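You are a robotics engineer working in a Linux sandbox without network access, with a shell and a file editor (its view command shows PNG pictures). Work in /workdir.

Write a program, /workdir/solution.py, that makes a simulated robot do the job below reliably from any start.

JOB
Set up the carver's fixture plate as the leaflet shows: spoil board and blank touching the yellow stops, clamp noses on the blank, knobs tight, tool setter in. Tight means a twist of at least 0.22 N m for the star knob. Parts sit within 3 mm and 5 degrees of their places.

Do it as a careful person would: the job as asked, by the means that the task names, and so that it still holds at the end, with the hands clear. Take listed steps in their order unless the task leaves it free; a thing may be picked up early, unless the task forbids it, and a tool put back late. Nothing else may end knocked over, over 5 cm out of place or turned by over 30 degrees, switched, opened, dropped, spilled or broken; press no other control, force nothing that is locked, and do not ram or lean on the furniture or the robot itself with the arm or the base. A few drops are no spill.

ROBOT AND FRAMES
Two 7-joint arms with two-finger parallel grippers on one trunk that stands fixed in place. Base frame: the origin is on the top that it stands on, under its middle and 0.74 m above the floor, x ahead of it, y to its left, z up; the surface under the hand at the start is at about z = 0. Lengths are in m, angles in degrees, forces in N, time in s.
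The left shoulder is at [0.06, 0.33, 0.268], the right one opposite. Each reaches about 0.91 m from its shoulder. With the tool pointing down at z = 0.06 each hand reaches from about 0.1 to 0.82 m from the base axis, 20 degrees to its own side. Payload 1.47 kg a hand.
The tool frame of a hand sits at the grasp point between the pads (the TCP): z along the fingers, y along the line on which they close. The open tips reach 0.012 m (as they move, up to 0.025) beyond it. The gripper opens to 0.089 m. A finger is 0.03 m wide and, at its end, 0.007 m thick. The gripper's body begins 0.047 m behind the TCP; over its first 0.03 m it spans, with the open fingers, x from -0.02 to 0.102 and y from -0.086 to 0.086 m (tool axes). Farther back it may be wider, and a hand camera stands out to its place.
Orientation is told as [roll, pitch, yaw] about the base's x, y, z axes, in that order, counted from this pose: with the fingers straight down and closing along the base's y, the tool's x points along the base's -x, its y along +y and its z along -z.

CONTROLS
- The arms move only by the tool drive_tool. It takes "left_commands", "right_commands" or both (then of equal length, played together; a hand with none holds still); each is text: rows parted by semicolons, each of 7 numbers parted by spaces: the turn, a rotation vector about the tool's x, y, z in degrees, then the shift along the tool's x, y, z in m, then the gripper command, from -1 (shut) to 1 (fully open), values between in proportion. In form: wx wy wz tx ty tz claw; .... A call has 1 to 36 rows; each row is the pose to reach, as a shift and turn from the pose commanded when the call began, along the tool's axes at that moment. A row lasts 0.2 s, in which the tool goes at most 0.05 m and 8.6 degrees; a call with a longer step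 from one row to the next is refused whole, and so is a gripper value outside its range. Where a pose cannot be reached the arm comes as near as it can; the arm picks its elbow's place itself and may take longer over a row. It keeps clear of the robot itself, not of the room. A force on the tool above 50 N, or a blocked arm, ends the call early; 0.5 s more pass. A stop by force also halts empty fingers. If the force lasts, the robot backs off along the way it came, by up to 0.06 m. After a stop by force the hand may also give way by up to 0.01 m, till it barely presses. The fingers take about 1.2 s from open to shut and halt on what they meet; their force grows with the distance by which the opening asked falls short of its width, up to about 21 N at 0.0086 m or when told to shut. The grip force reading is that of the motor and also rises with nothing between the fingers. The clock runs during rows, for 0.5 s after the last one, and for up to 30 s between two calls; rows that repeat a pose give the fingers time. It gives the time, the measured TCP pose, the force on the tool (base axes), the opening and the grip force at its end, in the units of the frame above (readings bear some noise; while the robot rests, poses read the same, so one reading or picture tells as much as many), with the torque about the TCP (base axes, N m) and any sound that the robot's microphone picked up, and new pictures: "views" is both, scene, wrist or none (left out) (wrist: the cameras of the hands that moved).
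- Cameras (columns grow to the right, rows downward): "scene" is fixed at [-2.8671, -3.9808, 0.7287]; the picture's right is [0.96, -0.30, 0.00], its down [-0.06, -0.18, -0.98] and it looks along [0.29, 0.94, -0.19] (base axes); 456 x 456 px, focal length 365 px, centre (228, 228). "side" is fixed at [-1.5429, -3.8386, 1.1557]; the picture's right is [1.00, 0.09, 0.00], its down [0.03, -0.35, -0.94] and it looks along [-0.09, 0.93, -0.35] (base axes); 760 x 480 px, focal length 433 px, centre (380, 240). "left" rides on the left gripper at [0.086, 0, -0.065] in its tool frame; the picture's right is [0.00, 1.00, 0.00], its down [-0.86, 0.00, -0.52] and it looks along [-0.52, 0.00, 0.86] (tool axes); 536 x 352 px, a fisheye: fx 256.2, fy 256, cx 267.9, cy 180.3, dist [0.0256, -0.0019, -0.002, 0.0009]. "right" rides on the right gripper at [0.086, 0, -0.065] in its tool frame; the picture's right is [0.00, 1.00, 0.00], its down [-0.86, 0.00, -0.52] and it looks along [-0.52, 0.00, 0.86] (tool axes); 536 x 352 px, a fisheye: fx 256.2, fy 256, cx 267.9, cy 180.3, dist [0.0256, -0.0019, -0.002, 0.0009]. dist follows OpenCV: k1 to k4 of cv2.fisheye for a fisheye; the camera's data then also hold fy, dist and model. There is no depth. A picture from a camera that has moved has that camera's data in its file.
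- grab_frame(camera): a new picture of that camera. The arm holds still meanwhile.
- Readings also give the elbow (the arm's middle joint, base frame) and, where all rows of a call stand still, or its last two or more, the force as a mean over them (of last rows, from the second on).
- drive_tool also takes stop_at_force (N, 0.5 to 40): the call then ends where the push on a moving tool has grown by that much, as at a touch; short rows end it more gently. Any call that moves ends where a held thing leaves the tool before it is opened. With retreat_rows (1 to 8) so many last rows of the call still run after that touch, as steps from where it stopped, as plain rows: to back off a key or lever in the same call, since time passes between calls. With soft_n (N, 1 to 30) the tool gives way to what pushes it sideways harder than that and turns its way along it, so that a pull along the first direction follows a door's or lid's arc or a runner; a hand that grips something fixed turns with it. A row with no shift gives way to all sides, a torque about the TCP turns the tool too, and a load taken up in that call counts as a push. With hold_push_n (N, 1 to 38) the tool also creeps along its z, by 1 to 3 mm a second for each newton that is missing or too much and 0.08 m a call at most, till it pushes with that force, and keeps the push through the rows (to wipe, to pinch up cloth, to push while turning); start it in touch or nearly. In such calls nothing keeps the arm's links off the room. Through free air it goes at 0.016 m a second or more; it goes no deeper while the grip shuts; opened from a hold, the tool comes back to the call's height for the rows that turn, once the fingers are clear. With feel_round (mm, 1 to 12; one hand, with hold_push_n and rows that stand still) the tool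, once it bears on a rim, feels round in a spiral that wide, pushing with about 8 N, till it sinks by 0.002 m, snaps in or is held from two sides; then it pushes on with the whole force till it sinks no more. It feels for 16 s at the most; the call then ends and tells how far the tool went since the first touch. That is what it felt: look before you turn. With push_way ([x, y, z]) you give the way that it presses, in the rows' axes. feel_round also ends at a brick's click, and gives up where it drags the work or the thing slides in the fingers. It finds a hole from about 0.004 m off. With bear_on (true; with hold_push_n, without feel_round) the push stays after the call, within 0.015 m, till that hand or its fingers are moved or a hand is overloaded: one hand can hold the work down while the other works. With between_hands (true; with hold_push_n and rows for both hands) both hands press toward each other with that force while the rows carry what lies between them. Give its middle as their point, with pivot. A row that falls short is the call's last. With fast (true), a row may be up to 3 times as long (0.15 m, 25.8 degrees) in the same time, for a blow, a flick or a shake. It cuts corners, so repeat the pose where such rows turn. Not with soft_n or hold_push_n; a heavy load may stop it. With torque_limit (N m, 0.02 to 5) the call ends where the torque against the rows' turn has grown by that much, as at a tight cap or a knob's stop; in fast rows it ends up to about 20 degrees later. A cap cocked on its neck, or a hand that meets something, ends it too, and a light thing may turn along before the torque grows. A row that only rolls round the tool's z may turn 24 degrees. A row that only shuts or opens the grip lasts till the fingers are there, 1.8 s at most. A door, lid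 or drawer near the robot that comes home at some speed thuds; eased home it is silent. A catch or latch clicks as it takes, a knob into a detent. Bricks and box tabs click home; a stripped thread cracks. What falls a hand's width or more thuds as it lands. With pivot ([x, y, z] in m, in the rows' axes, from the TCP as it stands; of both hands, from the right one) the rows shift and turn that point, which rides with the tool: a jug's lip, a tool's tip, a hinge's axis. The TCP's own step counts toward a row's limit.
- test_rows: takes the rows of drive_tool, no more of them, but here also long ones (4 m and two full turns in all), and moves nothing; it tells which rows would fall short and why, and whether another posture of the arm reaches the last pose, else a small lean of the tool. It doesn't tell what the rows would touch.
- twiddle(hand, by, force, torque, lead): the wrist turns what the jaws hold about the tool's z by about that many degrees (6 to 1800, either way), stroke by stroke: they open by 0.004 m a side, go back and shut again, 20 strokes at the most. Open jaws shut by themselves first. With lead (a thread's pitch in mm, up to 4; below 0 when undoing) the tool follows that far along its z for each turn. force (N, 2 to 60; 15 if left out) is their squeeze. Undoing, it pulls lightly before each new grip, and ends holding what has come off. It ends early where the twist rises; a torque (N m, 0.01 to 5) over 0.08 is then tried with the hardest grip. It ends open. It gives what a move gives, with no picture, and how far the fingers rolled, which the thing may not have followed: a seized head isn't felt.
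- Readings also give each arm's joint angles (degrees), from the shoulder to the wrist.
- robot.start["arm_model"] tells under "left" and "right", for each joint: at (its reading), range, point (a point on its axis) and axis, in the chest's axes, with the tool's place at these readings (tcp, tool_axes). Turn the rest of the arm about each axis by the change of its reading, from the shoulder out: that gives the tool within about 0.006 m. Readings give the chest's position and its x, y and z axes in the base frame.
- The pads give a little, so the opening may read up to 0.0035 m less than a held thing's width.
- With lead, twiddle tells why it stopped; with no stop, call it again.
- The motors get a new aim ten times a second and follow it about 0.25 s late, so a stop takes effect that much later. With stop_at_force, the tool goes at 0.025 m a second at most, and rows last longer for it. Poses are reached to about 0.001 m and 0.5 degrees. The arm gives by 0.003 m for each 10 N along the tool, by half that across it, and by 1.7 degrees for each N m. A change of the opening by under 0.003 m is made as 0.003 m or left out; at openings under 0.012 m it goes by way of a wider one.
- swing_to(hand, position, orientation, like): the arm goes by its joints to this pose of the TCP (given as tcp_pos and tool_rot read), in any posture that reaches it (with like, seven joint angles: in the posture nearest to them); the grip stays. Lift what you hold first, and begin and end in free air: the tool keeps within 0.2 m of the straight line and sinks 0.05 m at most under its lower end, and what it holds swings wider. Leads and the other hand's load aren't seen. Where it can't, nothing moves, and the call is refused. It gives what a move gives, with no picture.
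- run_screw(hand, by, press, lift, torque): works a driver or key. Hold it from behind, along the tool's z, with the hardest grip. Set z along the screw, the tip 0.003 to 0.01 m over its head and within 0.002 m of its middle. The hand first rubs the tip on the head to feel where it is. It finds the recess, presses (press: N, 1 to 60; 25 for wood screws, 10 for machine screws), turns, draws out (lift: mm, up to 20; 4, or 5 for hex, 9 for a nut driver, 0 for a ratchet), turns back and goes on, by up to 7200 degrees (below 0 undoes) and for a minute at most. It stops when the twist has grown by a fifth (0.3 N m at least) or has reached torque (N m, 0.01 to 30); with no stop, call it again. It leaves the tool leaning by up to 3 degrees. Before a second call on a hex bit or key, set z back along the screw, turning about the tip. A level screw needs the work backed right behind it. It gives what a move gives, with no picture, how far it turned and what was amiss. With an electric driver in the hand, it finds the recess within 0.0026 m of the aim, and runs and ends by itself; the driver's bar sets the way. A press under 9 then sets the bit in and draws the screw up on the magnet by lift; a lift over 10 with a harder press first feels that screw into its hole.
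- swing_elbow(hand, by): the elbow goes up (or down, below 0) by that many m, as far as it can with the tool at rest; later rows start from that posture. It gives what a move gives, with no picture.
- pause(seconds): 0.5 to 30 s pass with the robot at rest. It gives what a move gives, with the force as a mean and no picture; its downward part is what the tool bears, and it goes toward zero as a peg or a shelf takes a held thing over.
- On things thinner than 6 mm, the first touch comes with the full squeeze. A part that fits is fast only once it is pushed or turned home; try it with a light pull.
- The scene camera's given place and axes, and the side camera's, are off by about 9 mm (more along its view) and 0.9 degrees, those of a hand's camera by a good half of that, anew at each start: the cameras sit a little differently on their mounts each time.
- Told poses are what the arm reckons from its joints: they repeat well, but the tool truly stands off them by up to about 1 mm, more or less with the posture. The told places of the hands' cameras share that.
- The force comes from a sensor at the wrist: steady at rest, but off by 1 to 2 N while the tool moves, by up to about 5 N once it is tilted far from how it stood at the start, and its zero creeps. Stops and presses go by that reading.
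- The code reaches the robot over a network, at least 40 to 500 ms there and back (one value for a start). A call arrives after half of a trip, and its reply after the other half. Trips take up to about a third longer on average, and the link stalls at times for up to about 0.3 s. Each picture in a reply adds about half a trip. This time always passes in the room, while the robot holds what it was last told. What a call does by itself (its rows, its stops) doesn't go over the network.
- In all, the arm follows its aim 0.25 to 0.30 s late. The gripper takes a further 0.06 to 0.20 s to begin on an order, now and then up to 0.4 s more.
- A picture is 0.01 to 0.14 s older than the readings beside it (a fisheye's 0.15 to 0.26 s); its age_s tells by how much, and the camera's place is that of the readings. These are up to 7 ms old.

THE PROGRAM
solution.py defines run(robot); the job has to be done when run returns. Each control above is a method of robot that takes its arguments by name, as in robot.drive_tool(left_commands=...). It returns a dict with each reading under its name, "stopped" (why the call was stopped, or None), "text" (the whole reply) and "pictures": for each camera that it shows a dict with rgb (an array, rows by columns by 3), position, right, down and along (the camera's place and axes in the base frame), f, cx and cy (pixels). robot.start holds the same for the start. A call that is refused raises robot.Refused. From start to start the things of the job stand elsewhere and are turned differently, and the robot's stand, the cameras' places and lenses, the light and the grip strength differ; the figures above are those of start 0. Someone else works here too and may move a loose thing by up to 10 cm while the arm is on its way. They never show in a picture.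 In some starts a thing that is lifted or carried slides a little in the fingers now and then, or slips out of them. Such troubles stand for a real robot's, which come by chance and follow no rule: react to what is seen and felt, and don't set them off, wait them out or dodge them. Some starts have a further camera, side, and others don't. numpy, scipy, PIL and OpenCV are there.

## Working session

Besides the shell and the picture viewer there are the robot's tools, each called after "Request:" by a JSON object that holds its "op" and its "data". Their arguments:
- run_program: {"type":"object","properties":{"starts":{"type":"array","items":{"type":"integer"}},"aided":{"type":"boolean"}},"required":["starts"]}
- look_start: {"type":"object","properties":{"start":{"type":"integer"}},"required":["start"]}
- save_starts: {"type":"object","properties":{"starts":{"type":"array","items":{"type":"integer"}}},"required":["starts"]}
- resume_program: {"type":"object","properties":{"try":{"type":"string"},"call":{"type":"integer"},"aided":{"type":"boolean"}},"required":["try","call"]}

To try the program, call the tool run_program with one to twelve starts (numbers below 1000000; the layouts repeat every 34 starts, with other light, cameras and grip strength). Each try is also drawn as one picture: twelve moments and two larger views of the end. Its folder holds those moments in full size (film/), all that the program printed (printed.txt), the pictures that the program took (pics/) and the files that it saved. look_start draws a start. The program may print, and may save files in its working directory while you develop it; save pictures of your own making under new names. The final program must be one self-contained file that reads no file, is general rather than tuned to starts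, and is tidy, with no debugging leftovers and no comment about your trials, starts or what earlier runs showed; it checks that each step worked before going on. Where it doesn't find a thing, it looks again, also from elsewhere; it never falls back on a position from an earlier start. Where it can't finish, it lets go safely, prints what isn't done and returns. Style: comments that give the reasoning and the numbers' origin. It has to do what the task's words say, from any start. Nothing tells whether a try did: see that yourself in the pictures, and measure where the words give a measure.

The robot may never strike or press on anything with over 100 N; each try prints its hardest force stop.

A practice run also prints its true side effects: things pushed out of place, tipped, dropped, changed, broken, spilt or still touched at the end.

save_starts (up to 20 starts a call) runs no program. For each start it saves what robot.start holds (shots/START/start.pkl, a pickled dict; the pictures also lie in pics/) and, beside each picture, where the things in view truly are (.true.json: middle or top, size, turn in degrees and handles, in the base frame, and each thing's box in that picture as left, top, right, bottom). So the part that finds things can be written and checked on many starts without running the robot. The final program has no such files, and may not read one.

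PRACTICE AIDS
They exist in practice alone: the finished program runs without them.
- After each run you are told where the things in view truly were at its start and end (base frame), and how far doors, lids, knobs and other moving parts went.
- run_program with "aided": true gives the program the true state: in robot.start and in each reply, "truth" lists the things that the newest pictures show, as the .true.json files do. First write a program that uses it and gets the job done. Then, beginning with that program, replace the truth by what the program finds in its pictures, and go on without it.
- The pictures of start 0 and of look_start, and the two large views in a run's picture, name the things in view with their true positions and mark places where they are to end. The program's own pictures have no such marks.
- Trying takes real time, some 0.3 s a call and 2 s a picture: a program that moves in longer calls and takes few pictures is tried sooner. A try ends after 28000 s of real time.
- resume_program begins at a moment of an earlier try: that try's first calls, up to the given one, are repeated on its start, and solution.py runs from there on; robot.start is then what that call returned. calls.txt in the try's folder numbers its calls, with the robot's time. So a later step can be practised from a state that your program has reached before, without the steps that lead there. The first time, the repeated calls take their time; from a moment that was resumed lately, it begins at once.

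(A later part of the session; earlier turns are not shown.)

```bash
cd /workdir && cat src/d_bench.py
```

```text
# ---------------------------------------------------------------------------- knowing the bench

# Beyond this range a pixel is wider than 1.8 mm, too coarse for a stop's outline.
SIGHT = 0.46
# One pose suits a view clearly better than another if its misfit is lower by this much.
CLEARLY = 0.12
# How far a fitted part may seem off its place (see RESTING), and how far the job lets it be.
SEATED = np.array([0.0002, 0.0002, 0.0001, 0.002, 0.002, 0.003])
MOST_OFF, MOST_TURNED = 0.003, 5
# Once fitted, the two boards have one outline. Pins and setter then stand on rings of their own
# colour, so they are told by their bright top faces, inside the chamfers.
STACKED = {BLANK: BLANK.looking([slab(0.18, 0.056, STACK) - SPOIL.height * Z])}
TOPS = {shape: shape.looking([lathe((radius, shape.height))])
        for shape, radius in ((STOP, 0.0068), (POST, 0.0098), (SETTER, 0.009))}
BALL = lathe(*((np.cos(a), np.sin(a)) for a in np.radians([-75, -45, -15, 15, 45, 75]))) * 1.1


class Bench:
    """What is known of the things on the bench, and the looking that keeps it up to date."""

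    def __init__(self, robot):
        self.room = Room()
        self.arms = left, right = [Arm(robot, side, self.room) for side in ("left", "right")]
        left.other, right.other = right, left
        self.uprights = np.vstack([MAST, left.chain.column, right.chain.column])
        self.screens = [BALL * ball[3] + ball[:3] for ball in MAST]
        self.screens += [body + arm.chain.shoulder * (1, 1, 0) for body in COLUMN_BODIES for arm in self.arms]
        self.arm = left
        self.plate = None
        self.parts, self.dropped = [], set()
        self.overviews = []

    def loose(self, shape):
        return [part for part in self.parts if part.shape is shape and part.place is None and part.held is None]

    def movable(self):
        return [part for shape in SHAPES if shape is not BLOCK for part in self.loose(shape)]

    def lying_on(self, part):
        """The loose parts that rest on a part or hang over it."""
        outline = np.vstack(part.bodies)
        return [other for other in self.movable() if other.middle[2] > part.middle[2] + 0.002
                and beyond(outline, apply(other.T, other.shape.skin)).min() < 0.001]

    def missing(self, shape):
        return shape.count - sum(part.shape is shape for part in self.parts)

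    def set_plate(self, plate):
        self.plate = plate
        for part in self.parts:
            if part.place is not None:
                part.T = plate @ part.place

    def on_plate(self, point):
        return (abs(apply(inv(self.plate), point)[:2]) < PLATE_BODY[:, :2].max(0)).all()

    def elbow_room(self, point, without):
        """How far a point lies from anything that a part could lean on."""
        bodies = [np.vstack(part.bodies) for part in self.parts if part is not without]
        bodies.append(apply(self.plate, PLATE_BODY))
        return min(self.room.gap(point), ball_gap(point, self.uprights), *(beyond(body, point) for body in bodies))

    def relief(self, without=None):
        bodies = [apply(self.plate, body) for body in (PLATE_BODY, *STUD_BODIES)]
        return Relief(bodies + [body for part in self.parts if part is not without for body in part.bodies])

    def send(self, arm, q, opening=None):
        """Bring an arm to a posture; only one arm is ever out over the bench."""
        arm.other.retire()
        self.arm = arm
        if arm.plate is not None:
            self.set_plate(arm.plate)
        if opening is not None and opening < arm.aim:
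            arm.set_opening(opening)
        arm.travel(q)
        if opening is not None and opening > arm.aim:
            arm.set_opening(opening)

    def look(self):
        """A picture from where the working hand is, with all that hides the bench marked."""
        view = self.arm.picture()
        view.clear &= ~view.cover(self.screens)
        if self.room.leaflet is not None and self.arm.plate is not None:
            self.paint(view)
        return view

    def look_at(self, point, distance, unlike=()):
        """Aim a camera at a point, from another side than those of the views in unlike.

        Where none can be aimed, the view is the one from where the hand happens to be.
        """
        tools, costs = [], []
        for yaw, pitch, further in itertools.product(range(0, 360, 30), (0, 20, -20), (0, 0.05, 0.12)):
            tool = tool_pose((0, 0, 0), yaw, pitch)
            camera = tool @ CAMERA_MOUNT
            tool[:3, 3] = point - camera[:3, 3] - (distance + further) * camera[:3, 2]
            ray = point - np.outer(np.linspace(0.05, distance, 8), camera[:3, 2])
            tools.append(tool)
            costs.append(15 * further + 0.5 * (pitch < 0)
                         + 2 * (min(self.room.gap(ray).min(), ball_gap(ray, self.uprights).min()) < 0.02)
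                         + sum(3 * ramp(angle(camera[:2, 2], view.T[:2, 2]), 100, 20) for view in unlike))
        options = []
        for arm in self.arms:
            postures, reach = arm.reach(tools, arm.opening, arm.load)
            options += [(cost + 0.6 * (arm is not self.arm), arm, q) for cost, q in zip(reach + costs, postures)]
        for _, arm, q in sorted((option for option in options if np.isfinite(option[0])),
                                key=lambda option: option[0])[:3]:
            try:
                self.send(arm, q)
                break
            except Trouble as trouble:
                print(f"Looking from elsewhere: {trouble}.")
        return self.look()

    def measure_room(self):
        """Walls stand where the bench's colour ends; the leaflet stands behind the plate."""
        origin = np.array([0.3, 0, 0]) if self.plate is None else self.plate[:3, 3] * (1, 1, 0)
        left = bench_edge(self.overviews, origin, Y, np.linspace(-0.15, 0.3, 40))
        front = bench_edge(self.overviews, origin, X, np.r_[np.linspace(-0.5, -0.3, 20), np.linspace(0.3, 0.5, 20)])
        if left is not None:
            self.room.left = origin[1] + left - 0.005
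        if front is not None:
            self.room.front = origin[0] + front - 0.005
        if self.plate is not None:
            self.room.leaflet = find_leaflet(self.overviews, self.plate)

    def get_bearings(self):
        """Find the walls, the plate and the leaflet, and calibrate both hand cameras on the plate."""
        self.overviews = [arm.view() for arm in self.arms]
        self.measure_room()
        self.plate = find_plate(self.overviews)
        for y in (0.1, -0.1, 0.3, -0.3, 0.0):
            if self.plate is None:
                self.overviews.append(self.look_at(np.array([0.3, y, 0]), 0.45, unlike=self.overviews[-1:]))
                self.plate = find_plate(self.overviews[-1:])
        if self.plate is None:
            raise Trouble("the fixture plate is nowhere to be seen")
        self.measure_room()
        for arm in self.arms[::-1]:
            self.calibrate_camera(arm)
        self.measure_room()
        self.overviews = []

    def calibrate_camera(self, arm):
        """Only the last joint turns between the views, so the arm's own error stays the same."""
        for height in (0.14, 0.17, 0.2):
            tools = [tool_pose(apply(self.plate, [-0.01, 0, height]), yaw) for yaw in range(0, 360, 45)]
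            postures, costs = arm.reach(tools, FULL_OPENING)
            views = []
            for roll in np.radians([-135, -45, 45, 135]) if np.isfinite(costs.min()) else ():
                self.send(arm, np.r_[postures[costs.argmin(), :6], roll])
                views.append(self.look())
            mount, plate, error = calibrate(views, self.plate)
            if error < 0.6:
                for view in self.overviews + views:
                    if view.side == arm.side:
                        view.set_mount(mount)
                arm.mount, arm.plate = mount, plate
                self.set_plate(plate)
                self.overviews += views
                return
        raise Trouble(f"the {arm.side} camera cannot make out the plate's rings")

    def annotate(self, view):
        """Mark the leaflet, what lies off the bench, and the plate with its painted rings."""
        view.clear &= ~view.cover([apply(self.room.leaflet, LEAFLET_BODY)], 2)
        pixels, y = np.dstack(np.indices(view.clear.shape)[::-1]), self.plate[1, 3]
        # The plate stands in the middle of the bench's width, and the robot at its near edge.
        on, over = ((spots[..., 0] > -0.07) & (spots[..., 0] < self.room.front)
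                    & (abs(spots[..., 1] - y) < self.room.left - y)
                    for spots in (view.ground(pixels, 0), view.ground(pixels, 0.03)))
        # A part at a wall shows against its foot, where the shade is as dark and grey as a knob.
        view.clear &= on | over
        view.painted[KNOB] = ~on
        self.paint(view)

    def paint(self, view):
        view.on_bench &= ~view.cover([apply(self.plate, PLATE_BODY)], 3)
        for shape in (STOP, POST, SETTER):
            rings = [apply(self.plate, lathe((radius + 0.001, 0)) + (*xy, 0))
                     for xy, radius, colour in RINGS if colour is shape]
            view.painted[shape] = view.cover(rings, 2)
        view.painted[SETTER] &= ~view.cover([apply(self.plate, lathe((0.015, 0)) + (*POCKET, 0))])

    def levels(self, view, uv, shape):
        """The heights of the flat tops on which a part seen at a pixel may rest; it may also lie in its hole."""
        tops = [apply(self.plate, PLATE_BODY)]
        tops += [np.vstack(part.bodies) for part in self.parts if part.place is not None
                 or (part.shape in WOODS and shape not in WOODS and part.held is None)]
        spot = apply(inv(self.plate), view.ground(uv, PLATE_TOP + 0.018))[:2]
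        levels = [PLATE_TOP - SUNK[shape]
                  for xy, radius, colour in RINGS if colour is shape and norm(spot - xy) < radius]
        for corners in sorted(tops, key=lambda corners: -corners[:, 2].max()):
            level = corners[:, 2].max()
            outside = beyond(corners, view.ground(uv, level + 0.01))
            if outside < min(shape.radius / 2, 0.02):
                levels.append(level)
            if outside < -0.008:
                return levels
        return levels + [0]

    def which_wood(self, view, patch, middle, settled):
        """Wood is told by its tint against the bench, unless the hand has put it there or dropped it on the plate."""
        known = [part.shape for part in self.parts if part.shape in WOODS and part.picked and part not in settled
                 and beyond(np.vstack(part.bodies), view.ground(middle, part.middle[2])) < 0]
        if view.on_bench[patch].mean() < 0.7:
            known += [shape for shape in BOARDS if shape in self.dropped - {part.shape for part in settled}]
        return known[0] if known else view.wood_kind(patch)

    def sightings(self, view, colour, settled):
        """The parts of one colour that a view shows, apart from the settled ones."""
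        left_over = (view.mask(colour[0]) > 0.5) & view.usable(colour[0])
        left_over &= ~view.cover([body for part in settled for body in part.bodies], 4)
        left_over = cv2.morphologyEx(left_over.astype(np.uint8), cv2.MORPH_OPEN, disc(1)) > 0
        found, patches = [], blobs(left_over, 25)
        while patches and len(found) < 4:
            patch, middle = patches.pop(0)
            distance = norm(view.ground(middle, 0.015) - view.eye)
            # Seen end on, the slimmest part still fills a sixth of its bounding circle.
            filled = patch.sum() / (np.pi * (view.focal[0] * colour[0].radius / distance) ** 2)
            if distance > SIGHT or not 0.07 < filled < 2.5:
                continue
            shape = self.which_wood(view, patch, middle, settled) if colour is WOODS else colour[0]
            dropped = shape in self.dropped
            guesses = guess_poses(view, shape, patch, self.levels(view, middle, shape),
                                  shape.rests + EDGE_RESTS * dropped)
            askew = [T for rest, _ in guesses[:2 * dropped] for T in tumbles(view, shape, rest)]
            part = Part(shape, guesses, [view], askew) if guesses else None
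            # The plate's holes and the shade under the clamps can pass for parts, but only roughly.
            most = 0.4 if part and self.on_plate(part.middle) and not dropped else 0.7
            if part and part.shown_in(view) and part.misfit < most:
                found.append(part)
                patches += blobs(patch & ~view.cover(part.bodies, 4), 25)
        return found

    def digest(self, view, focus=None):
        """Bring the list of parts up to date with a view; focus is measured afresh in any case."""
        self.annotate(view)
        for colour in COLOURS:
            settled, open_to_change, gone = [], [], []
            for part in (part for part in self.parts if part.shape in colour):
                seen, coloured = view.agreement(part.shape, part.T)
                distance = norm(part.middle - view.eye)
                better = distance < 0.85 * part.range or len(part.views) < 2
                # A dropped board's colour may run into that of the other woods, so those stay as they are known.
                better = coloured < 0.6 or (better and not (colour is WOODS and self.dropped - {part.shape}))
                if part.place is not None or part.held is not None:
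                    settled.append(part)
                elif seen > 0.6 and coloured < 0.25 and distance < SIGHT:
                    gone.append(part)
                else:
                    (open_to_change if part is focus or (seen > 0.7 and better) else settled).append(part)
            for new in self.sightings(view, colour, settled):
                # It is a known part if it lies where that one does, or else if that one has vanished.
                same = ([part for part in open_to_change if beyond(np.vstack(part.bodies), new.middle) < 0.012]
                        or [part for part in gone if part.shape is new.shape])
                if same:
                    old = min(same, key=lambda part: norm(part.middle - new.middle))
                    old.take_in(new, self.elbow_room(new.middle, without=old) < new.shape.radius + 0.005)
                    (gone if old in gone else open_to_change).remove(old)
                else:
                    self.parts.append(new)
            self.parts = [part for part in self.parts if part not in gone]
            for shape in colour:
                while self.missing(shape) < 0:
                    self.parts.remove(max(self.loose(shape), key=lambda part: part.misfit + part.range))

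    def showing(self, part, T, view):
        """A view with all marked that may hide a part in a pose.

        A body cannot hide the part if a plane has it on one side, and part and camera on the other.
        """
        own = np.vstack([apply(T, part.shape.corners), view.eye])
        if part.place is not None:
            own = own[own[:, 2] > self.plate[2, 3] - 0.001]
        others = [body for other in self.parts if other is not part for body in other.bodies]
        others += [apply(self.plate, body) for body in (PLATE_BODY, *STUD_BODIES)]
        hiding = [body for body in others
                  if not ((body.min(0) > own.max(0) - 0.001) | (body.max(0) < own.min(0) + 0.001)).any()]
        view = copy.copy(view)
        view.clear = view.clear & ~view.cover(hiding, 2)
        return view

    def measure(self, part, view):
        """A fitted part's place and its pose as one view has them, and the misfit; None if too little shows."""
        place = plate_seen_from(view, self.plate, part.middle) @ inv(self.plate) @ part.T
        shape, view = {**STACKED, **TOPS}.get(part.shape, part.shape), self.showing(part, place, view)
        view.painted = {}
        seen, coloured = view.agreement(shape, place)
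        if seen < 0.5 or norm(part.middle - view.eye) > 0.3:
            return None
        if part.shape in TOPS:
            return place, *fit(shape, place, [view], SEATED * (15, 15, 1, 1, 1, 1), searches=(6, 4, 3, 2), colour=ANY)
        T, misfit = fit(shape, place, [view], searches=(10, 6, 3, 3))
        return place, T, misfit if coloured > 0.3 else 1

    def astray(self, part, view):
        """Whether a view shows a fitted part off its place (None if it shows too little), and its pose there."""
        measured = self.measure(part, view)
        if measured is None:
            return None, part.T
        place, T, misfit = measured
        turned = np.degrees(norm(rotation_between(T, place)))
        dev("   check", part.shape.name, f"misfit {misfit:.2f} off {norm((T - place)[:2, 3]) * 1000:.1f} turned {turned:.1f}")
        # Cocked in its pocket, the setter may seem in place from one side, but its button has the wrong outline.
        misshapen = misfit > (0.25 if part.shape is SETTER else 0.6)
        return bool(misshapen or norm((T - place)[:2, 3]) > MOST_OFF or turned > MOST_TURNED), T

    def against_stops(self, board, stops):
        """The widest gap between a board and a stop, and the most that a stop leans; zeros if no view shows it.

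        A stop's top that stands further off its hole than the play allows tells the lean, to about a degree.
        """
        views = []
        for _ in range(4):
            views.append(self.look_at(board.middle, 0.2, unlike=views) if views else self.look())
            measured = [self.measure(part, views[-1]) for part in (board, *stops)]
            if all(result is not None and result[2] < 0.45 for result in measured):
                board.T, gaps, leans = measured[0][1], [], []
                for hole, top, _ in measured[1:]:
                    off = (top - hole)[:2, 3]
                    foot = hole[:2, 3] + unit(off) * min(norm(off), PLAY)
                    gaps.append(beyond(np.vstack(board.bodies), foot) - STOP.corners[:, 0].max())
                    leans.append(np.degrees((norm(off) - PLAY) / (STOP.height - SPIGOT)))
                dev("   stops", np.array(gaps) * 1000, np.array(leans))
                return max(gaps), max(leans)
        return 0, 0

    def inspect(self, part):
        """Look at a part from close by and from other sides, until its pose is beyond doubt."""
        taken = part.views[-1:]
        for _ in range(3):
            taken.append(self.look_at(part.middle, 0.2, unlike=taken))
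            self.digest(taken[-1], part)
            if part not in self.parts or part.certain:
                return

    def survey(self, wanted=SHAPES, first=()):
        """Look over the bench from afar, then closer from other sides, then along its rim, until all is found."""
        inner = [(0.5, 0.33), (0.17, 0.33), (0.12, 0), (0.52, 0), (0.5, -0.33), (0.17, -0.33)]
        rim = [(0.66, 0.3), (0.55, 0.52), (0.15, 0.52), (0, 0.15),
               (0, -0.15), (0.15, -0.52), (0.55, -0.52), (0.66, -0.3)]
        taken = collections.defaultdict(list)
        for spots, distance in ((inner, 0.33), (inner, 0.26), (rim, 0.28), (inner, 0.3)):
            spots = [(x, y + self.plate[1, 3]) for x, y in spots[::1 if self.arm.side == "left" else -1]]
            for spot in [tuple(point[:2]) for point in first] + spots:
                if not any(self.missing(shape) for shape in wanted):
                    return
                views = taken[tuple(np.round(spot, 1))]
                views.append(self.look_at(np.array([*spot, 0]), distance, unlike=views))
                self.digest(views[-1])
```

```bash
cd /workdir && cat src/e_plans.py
```

```text
# -------------------------------------------------------------------------------- planning grasps

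# The tool's tilt about its closing axis. Past these limits the camera (below zero) or the
# gripper's back comes within 15 mm of the bench; they differ by 90, enough to stand a pin up.
TILTS = (-60, -45, -30, -15, 15, 30, 45, 60)
LEAST_TILT, MOST_TILT = -33, 63
PAD = np.array(list(itertools.product(np.linspace(-PAD_HALF_WIDTH, PAD_HALF_WIDTH, 33), [0],
                                      np.linspace(-0.036, 0, 37))))
# A part that is stood up stays so after a fall this short; one that is laid down may fall twice as far.
MOST_FALL = 0.011
# (tilt, roll) of a hand that pushes; rolled by 40 degrees, its body clears the bench only at the middle tilts.
LEANS = [(tilt, roll) for tilt in (0, *TILTS) for roll in (0, -20, 20, -40, 40)
         if abs(tilt - 15) <= (45 if abs(roll) < 40 else 30)]
# Under the mast's bracket or a shoulder, the hand comes in along its fingers for a last stretch this long.
SLANT = 0.06
# A push begins this far behind the part, whose place is known to about 2 mm.
RUN_UP = 0.004

Grasp = collections.namedtuple("Grasp", "tool held width")
Way = collections.namedtuple("Way", "cost arm tool opening posture slant")


def workable(tool):
    """Whether the fingers close about level and the hand leans no more than it may."""
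    tilt = np.degrees(np.arctan2(tool[2, 0], -tool[2, 2]))
    return abs(tool[2, 1]) < 0.43 and LEAST_TILT < tilt < MOST_TILT


def grasps(shape, T, tilts, cramped=False):
    """The ways to pinch a part in a pose, tilted from whichever of its own axes points down the most.

    cramped: also far from its middle or by its ends, and with the pads' leading edge only just past the point held.
    """
    pinches = [pinch for pinch in shape.pinches if cramped or (abs(pinch[2][0]) < 0.026 and pinch[1] < 0.06)]
    if shape.spin < 180 and abs(T[2, 2]) < 0.99:
        T = T @ turn(Z, np.degrees(np.arctan2(T[2, 1], T[2, 0])))
    spins = range(0, 180, shape.spin) if abs(T[2, 2]) > 0.85 else [0]
    for spin, (axis, width, point, depth), sign, tilt in itertools.product(spins, pinches, (1, -1), tilts):
        frame = T @ turn(Z, spin)
        down = min((side * other for other in (X, Y, Z) if other @ axis == 0 for side in (1, -1)),
                   key=lambda direction: frame[2, :3] @ direction)
        across = np.cross(sign * axis, down)
        hand = pose(np.c_[across, sign * axis, down]) @ turn(Y, tilt)
        if not workable(frame @ hand):
            continue
        # The pads' lowest corner stays 1.5 mm above the floor; the point to hold lies midway across them.
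        pad = apply(hand, PAD + tip_reach(width) * Z)
        lowest, room = (pad @ down).max(), apply(frame, point)[2] - shape.lowest(T) - 0.0015
        # Along a lying round part or on its ends, the pads have enough of it when they only just reach the point.
        pasts = [max(0.006, 0.35 * width)] + [0.002 * axis[2]] * bool(shape.spin < 180 and not down[2])
        leads = [(side * across, past) for side in (1, -1) if side * tilt >= 0 for past in pasts]
        for lead, past in leads if cramped else [(0 * across, 0)]:
            leading = pad[pad @ lead > (pad @ lead).max() - 0.0002]
            level = lowest - np.clip(max(depth, lowest - (leading @ down).max()), 0.0005, max(room, 0.0005))
            section = pad[abs(pad @ down - level) < 0.001]
            spot = section.mean(0)
            spot += lead * max(((section - spot) @ lead).max() - past, 0)
            hand[:3, 3] = point - spot - (level - spot @ down) * down
            inside, body = apply(inv(hand), shape.skin)[:, None], hand_boxes(width)[8:]
            if not ((inside > body[:, 0] - 0.005) & (inside < body[:, 1] + 0.005)).all(2).any():
                yield Grasp(frame @ hand, inv(hand), width)


def edge_grasps(shape, T, roll):
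    """The ways to pinch a board that leans on a long side, by a hand that leans so much less than it does.

    The pads then hold it by two opposite edges, and the tips pass 4 mm below the lower one.
    """
    for point, flip, tilt in itertools.product(np.outer(GRIP_SPOTS, X) + shape.middle, (0, 180), (0, 20)):
        hand = turn(X, -roll * np.sign(T[2, 1])) @ tool_pose((0, 0, 0), flip)
        corners = apply(inv(hand), shape.corners - point)
        width, depth = np.ptp(corners[:, 1]), abs(corners[corners[:, 1].argmax(), 2]) + 0.004
        hand = shift(point) @ hand @ turn(Y, tilt) @ shift((depth / np.cos(np.radians(tilt)) - tip_reach(width)) * Z)
        if workable(T @ hand):
            yield Grasp(T @ hand, inv(hand), width)


def ways(arms, tools, widths, relief, slacks, load=NO_LOAD, slant=0):
    """For each tool pose, the ways in which arms can come down on it with the fingers apart.

    The cost rises as the room beside the fingers, or the slack between them and the part, shrinks.
    """
    roomy = collections.defaultdict(dict)
    for n, (tool, width) in enumerate(zip(tools, widths)):
        options = []
        for slack in slacks:
            opening = min(round(width + 2 * slack, 4), FULL_OPENING)
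            margin = min(relief.margin(apply(tool @ shift(-back * Z), hand_skin(width, opening)))
                         for back in np.arange(0, slant + 0.001, 0.015))
            if margin:
                options.append((0.0015 / margin + 0.002 / max(slack, 0.001) + 0.012 * angle(tool[:3, 2], -Z), opening))
        if options:
            roomy[min(options)[1]][n] = min(options)[0]
    found = [[] for _ in tools]
    for arm, (opening, costs) in itertools.product(arms, roomy.items()):
        for n, posture, more in zip(costs, *arm.reach([tools[n] for n in costs], opening, load, slant)):
            if np.isfinite(more):
                found[n].append(Way(costs[n] + more, arm, tools[n], opening, posture, slant))
    return found


def releases(grasp, goals):
    """(tool pose, fall) for each goal in which a grasped part can be let go.

    Where a tilted pad's corner reaches lower than the part, the part is let fall that little way.
    """
    tools = np.reshape(goals, (-1, 4, 4)) @ inv(grasp.held)
    falls = np.maximum(0.0015 - carry(tools, hand_corners(grasp.width)[:64])[..., 2].min(1), 0)
    return [(shift(fall * Z) @ tool, fall) for goal, tool, fall in zip(goals, tools, falls)
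            if workable(tool) and fall < MOST_FALL * (2 - abs(goal[2, 2]))]


def plan_delivery(arm, shape, grasp, goals, relief, square=False):
    """The best way to set a grasped part down in one of the goal poses, or None.

    square: the tool's axis has to be the part's, as for turning a knob.
    """
    if square and (angle(grasp.held[:3, 2], -Z) > 4 or norm(grasp.held[:2, 3]) > 0.0025):
        return None
    options = releases(grasp, goals)
    found = ways([arm], [tool for tool, _ in options], [grasp.width] * len(options), relief, [0.004],
                 apply(grasp.held, shape.corners))
    found = [way._replace(cost=way.cost + 100 * fall) for (_, fall), some in zip(options, found) for way in some]
    return min(found, key=lambda way: way.cost, default=None)


def plan_move(bench, part, goals, twist, square=False, anyhow=False):
    """The cheapest (way to pick, grasp) from which the part can go to one of the goals, or None.

    A plumb hand is preferred to a tilted one; anyhow: failing both, a cramped grasp will do, even one aslant
    or by a board's edges. twist: the most by which the upper arm may be twisted.
    """
    shape, relief, deliveries = part.shape, bench.relief(without=part), {}
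    plain = [(grasps(shape, part.T, tilts), 0) for tilts in ((0,), TILTS)]
    last_resorts = [(grasps(shape, part.T, (0, *TILTS), True), 0), (grasps(shape, part.T, TILTS, True), SLANT)]
    last_resorts += [(edge_grasps(shape, part.T, roll), 0) for roll in np.arange(10, part.lean, 10) if shape in BOARDS]
    for options, slant in plain + last_resorts if anyhow else plain:
        options = list(options)
        found = ways(bench.arms, [grasp.tool for grasp in options], [grasp.width for grasp in options],
                     relief, (0.008, 0.005, 0.003), slant=slant)
        picks = [(way.cost + 0.25 * (way.arm is not bench.arm) + 5 * abs(inv(grasp.held)[0, 3]), way, grasp)
                 for grasp, some in zip(options, found) for way in some if abs(way.posture[2]) < twist]
        best = (np.inf, None)
        for cost, way, grasp in sorted(picks, key=lambda pick: pick[0]):
            if cost + 0.8 > best[0]:
                break
            # Grasps that differ only by the part's symmetry are delivered alike.
            key = (way.arm, *grasp.held[:3, 2 * (shape.spin < 180):].round(4).flat)
            if key not in deliveries:
                deliveries[key] = plan_delivery(way.arm, shape, grasp, goals, relief, square)
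            if deliveries[key] is not None and cost + deliveries[key].cost < best[0]:
                best = (cost + deliveries[key].cost, (way, grasp))
        if best[1]:
            return best[1]
    return None


def attitudes(shape, T):
    """The ways to set a part down that bring it nearer to upright, best first, and then the way it lies."""
    halfway = [ON_END] if shape is CLAMP else [ON_END, inv(ON_END)]
    # A board on its edge topples once it leans by 18 degrees, and the fingers may lean by 25.
    halfway = [turn(X, 66), turn(X, -66)] if shape in BOARDS else halfway
    level = 0.99 if shape in BOARDS else 0.9
    return [[UPRIGHT]] + [halfway] * bool(T[2, 2] < 0.5) + [[pose(T[:3, :3])]] * bool(T[2, 2] < level)


def bare(bench, relief, points, level=0):
    """How far points lie from everything that stands higher than a level, and from the bench's borders."""
    low = (relief.height <= 2000 * level).astype(np.uint8)
    things = cv2.distanceTransform(low, cv2.DIST_L2, 5)[relief.cells(points)] / 1000
    return np.min([things, bench.room.gap(points), ball_gap(points, bench.uprights), points[..., 0] - 0.03], 0)


def lay_bys(bench, part, turns):
    """Poses for a part on bare spots of the bench; unless upright, it is so turned that a hand can tip it further."""
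    shape, relief = part.shape, bench.relief(without=part)
    spots = np.array(list(itertools.product(np.arange(0.14, 0.62, 0.02),
                                            bench.plate[1, 3] + np.arange(-0.5, 0.51, 0.02), [0.03])))
    # The hand needs 0.05 m more room beside tall things than the part does.
    tall = np.minimum(bench.room.gap(spots), ball_gap(spots, bench.uprights))
    room = np.min([bare(bench, relief, spots), tall - 0.05, np.full(len(spots), shape.radius + 0.07)], 0)
    handy = np.max([ramp(abs(norm(spots[:, :2] - arm.chain.shoulder[:2], axis=1) - 0.42), 0.2, 0.1)
                    for arm in bench.arms], 0)
    # Not where it lies or has lain, since something made those places awkward.
    away = cdist(spots, [apply(T, shape.middle) for T in (part.T, *part.picked)]).min(1)
    scores = np.where((room > 0.04) & (handy > 0) & (away > 0.05), room + 0.05 * handy - 0.04 * away, 0)
    poses = []
    for _ in range(6):
        spot = spots[scores.argmax()]
        scores[norm(spots - spot, axis=1) < 0.12] = 0
        poses += [shape.resting(turn(Z, yaw) @ turned, spot, 0) for turned in turns for yaw in range(0, 360, 30)]
    poses = list(itertools.compress(poses, bare(bench, relief, carry(np.array(poses), shape.skin)).min(1) > 0.018))
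    onward = []
    for n, T in ((n, T) for n, T in enumerate(poses) if T[2, 2] < 0.3):
        nearer = [shape.resting(turned, (0, 0), 0) for turned in attitudes(shape, T)[int(T[2, 2] < -0.3)]]
        onward += [(n, grasp) for grasp in grasps(shape, T, (-30, 60), shape is CLAMP) if releases(grasp, nearer)]
    found = ways(bench.arms, [grasp.tool for _, grasp in onward], [grasp.width for _, grasp in onward], relief, [0.008])
    plain = {n for (n, _), some in zip(onward, found) for way in some if abs(way.posture[2]) < PLAIN_TWIST}
    return [poses[n] for n in sorted(plain)] or poses


def swept(T, move):
    return np.array([shift(share * move) @ T for share in np.linspace(0, 1, 7)])


def escapes(bench, part, others):
    """For each heading that has one, a short move that slides a part to where there is room to pinch it."""
    body = apply(part.T, part.shape.skin)
    lengthwise = unit(max(part.T[:3, 2] * (1, 1, 0), part.T[:3, 0] * (0.9, 0.9, 0), key=norm))
    for heading in range(0, 360, 15):
        for move in np.outer((0.03, 0.06, 0.09, 0.12, 0.015), apply(turn(Z, heading), lengthwise)):
            # It may graze what it lies beside, but must come no closer to anything.
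            gaps = bare(bench, others, carry(swept(np.eye(4), move), body), body[:, 2].min() + 0.002).min(1)
            if gaps[1:].min() < min(gaps[0], 0.005) or gaps[-1] < 0.002:
                continue
            then = list(grasps(part.shape, shift(move) @ part.T, (0, *TILTS)))
            if any(ways(bench.arms, [grasp.tool for grasp in then], [grasp.width for grasp in then], others, [0.008])):
                yield move
                break


def drags(part, ahead):
    """(tool pose, cost) for the shut fingertips to bear on a part's top.

    A standing pin would topple, the setter has its button on top, and a part on its side may roll away sideways.
    """
    if part.shape in (*PINS, SETTER) and part.lean < 45:
        return []
    body = apply(part.T, part.shape.skin)
    top = body[body[:, 2] > body[:, 2].max() - 0.001].mean(0)
    cost = 3 * (part.lean > 45) * norm(np.cross(ahead, part.T[:3, 2]))
    return [(tool_pose(top + tip_reach(0) * Z, yaw), cost) for yaw in range(0, 360, 15)]


def pushes(part, ahead):
    """(tool pose, cost) for the shut fingertips to stand just behind a part, 2 mm over the floor.

    A part slips past a narrow edge or one that meets it off the middle; on its side it rolls its own way.
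    """
    axes = np.array([ahead, np.cross(Z, ahead), Z])
    low, high = np.sort(apply(part.T, part.shape.skin) @ axes.T, 0)[[0, -1]]
    askew = 3 * (part.lean > 45) * abs(np.sin(np.radians(2 * angle(ahead, part.T[:3, 2]))))
    for yaw, (tilt, roll) in itertools.product(range(0, 360, 30), LEANS):
        tool = pose(axes.T) @ tool_pose((0, 0, 0), yaw, tilt) @ turn(X, roll)
        hand = apply(tool, hand_skin(0)) @ axes.T
        over = hand[:, 2] - hand[:, 2].min() + 0.002
        front, tip = hand[over < high[2] - low[2] + 0.002, 0].max(), hand[over < 0.006]
        # Fingers that hang further over the part than this would wedge it down.
        if front - tip[:, 0].max() < 0.4 * (high[2] - low[2]):
            edge = tip[tip[:, 0] > tip[:, 0].max() - 0.002, 1]
            for share in (0.5, 0.3, 0.7, 0.1, 0.9):
                spot = (low[0] - RUN_UP - front, low[1] + share * (high - low)[1] - edge.mean(),
                        low[2] + 0.002 - hand[:, 2].min())
                yield shift(spot @ axes) @ tool, askew + 15 * (share - 0.5) ** 2 + ramp(np.ptp(edge), 0.012, 0)


def hand_fits(bench, tools):
    """A quick first sieve: whether the shut hand alone stays clear of the tall things."""
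    shell = carry(tools, hand_shell(0))
    gaps = [bench.room.gap(shell) - CLOSE_AIR, ball_gap(shell, bench.uprights) - CLOSE_AIR]
    return np.min(gaps + [arm.chain.guard_gap(shell) - GUARD_AIR for arm in bench.arms], (0, 2)) > 0


def plan_slide(bench, part):
    """For a part with no room for the fingers beside it: (way, move, by its top?) to slide it into the open.

    It is dragged by its top if the hand can stand plumb over it, or else pushed from behind.
    """
    others = bench.relief(without=part)
    moves = list(escapes(bench, part, others))
    for contacts, run_up in ((drags, 0), (pushes, RUN_UP)):
        options = [(cost + 15 * norm(move), tool, move + run_up * unit(move))
                   for move in moves for tool, cost in contacts(part, unit(move))]
        options.sort(key=lambda option: option[0])
        for first in range(0, len(options), 500):
            batch = options[first:first + 500]
            batch = list(itertools.compress(batch, hand_fits(bench, np.array([tool for _, tool, _ in batch]))))
            found = ways(bench.arms, [tool for _, tool, _ in batch], [0] * len(batch), others, [0])
            starts = [(cost + way.cost, way, move) for (cost, _, move), some in zip(batch, found) for way in some]
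            for _, way, move in sorted(starts, key=lambda start: start[0]):
                path = swept(way.tool, move)
                if hand_fits(bench, path).all() and all(ways([way.arm], path, [0] * len(path), others, [0])):
                    return way, move, contacts is drags
    return None
```

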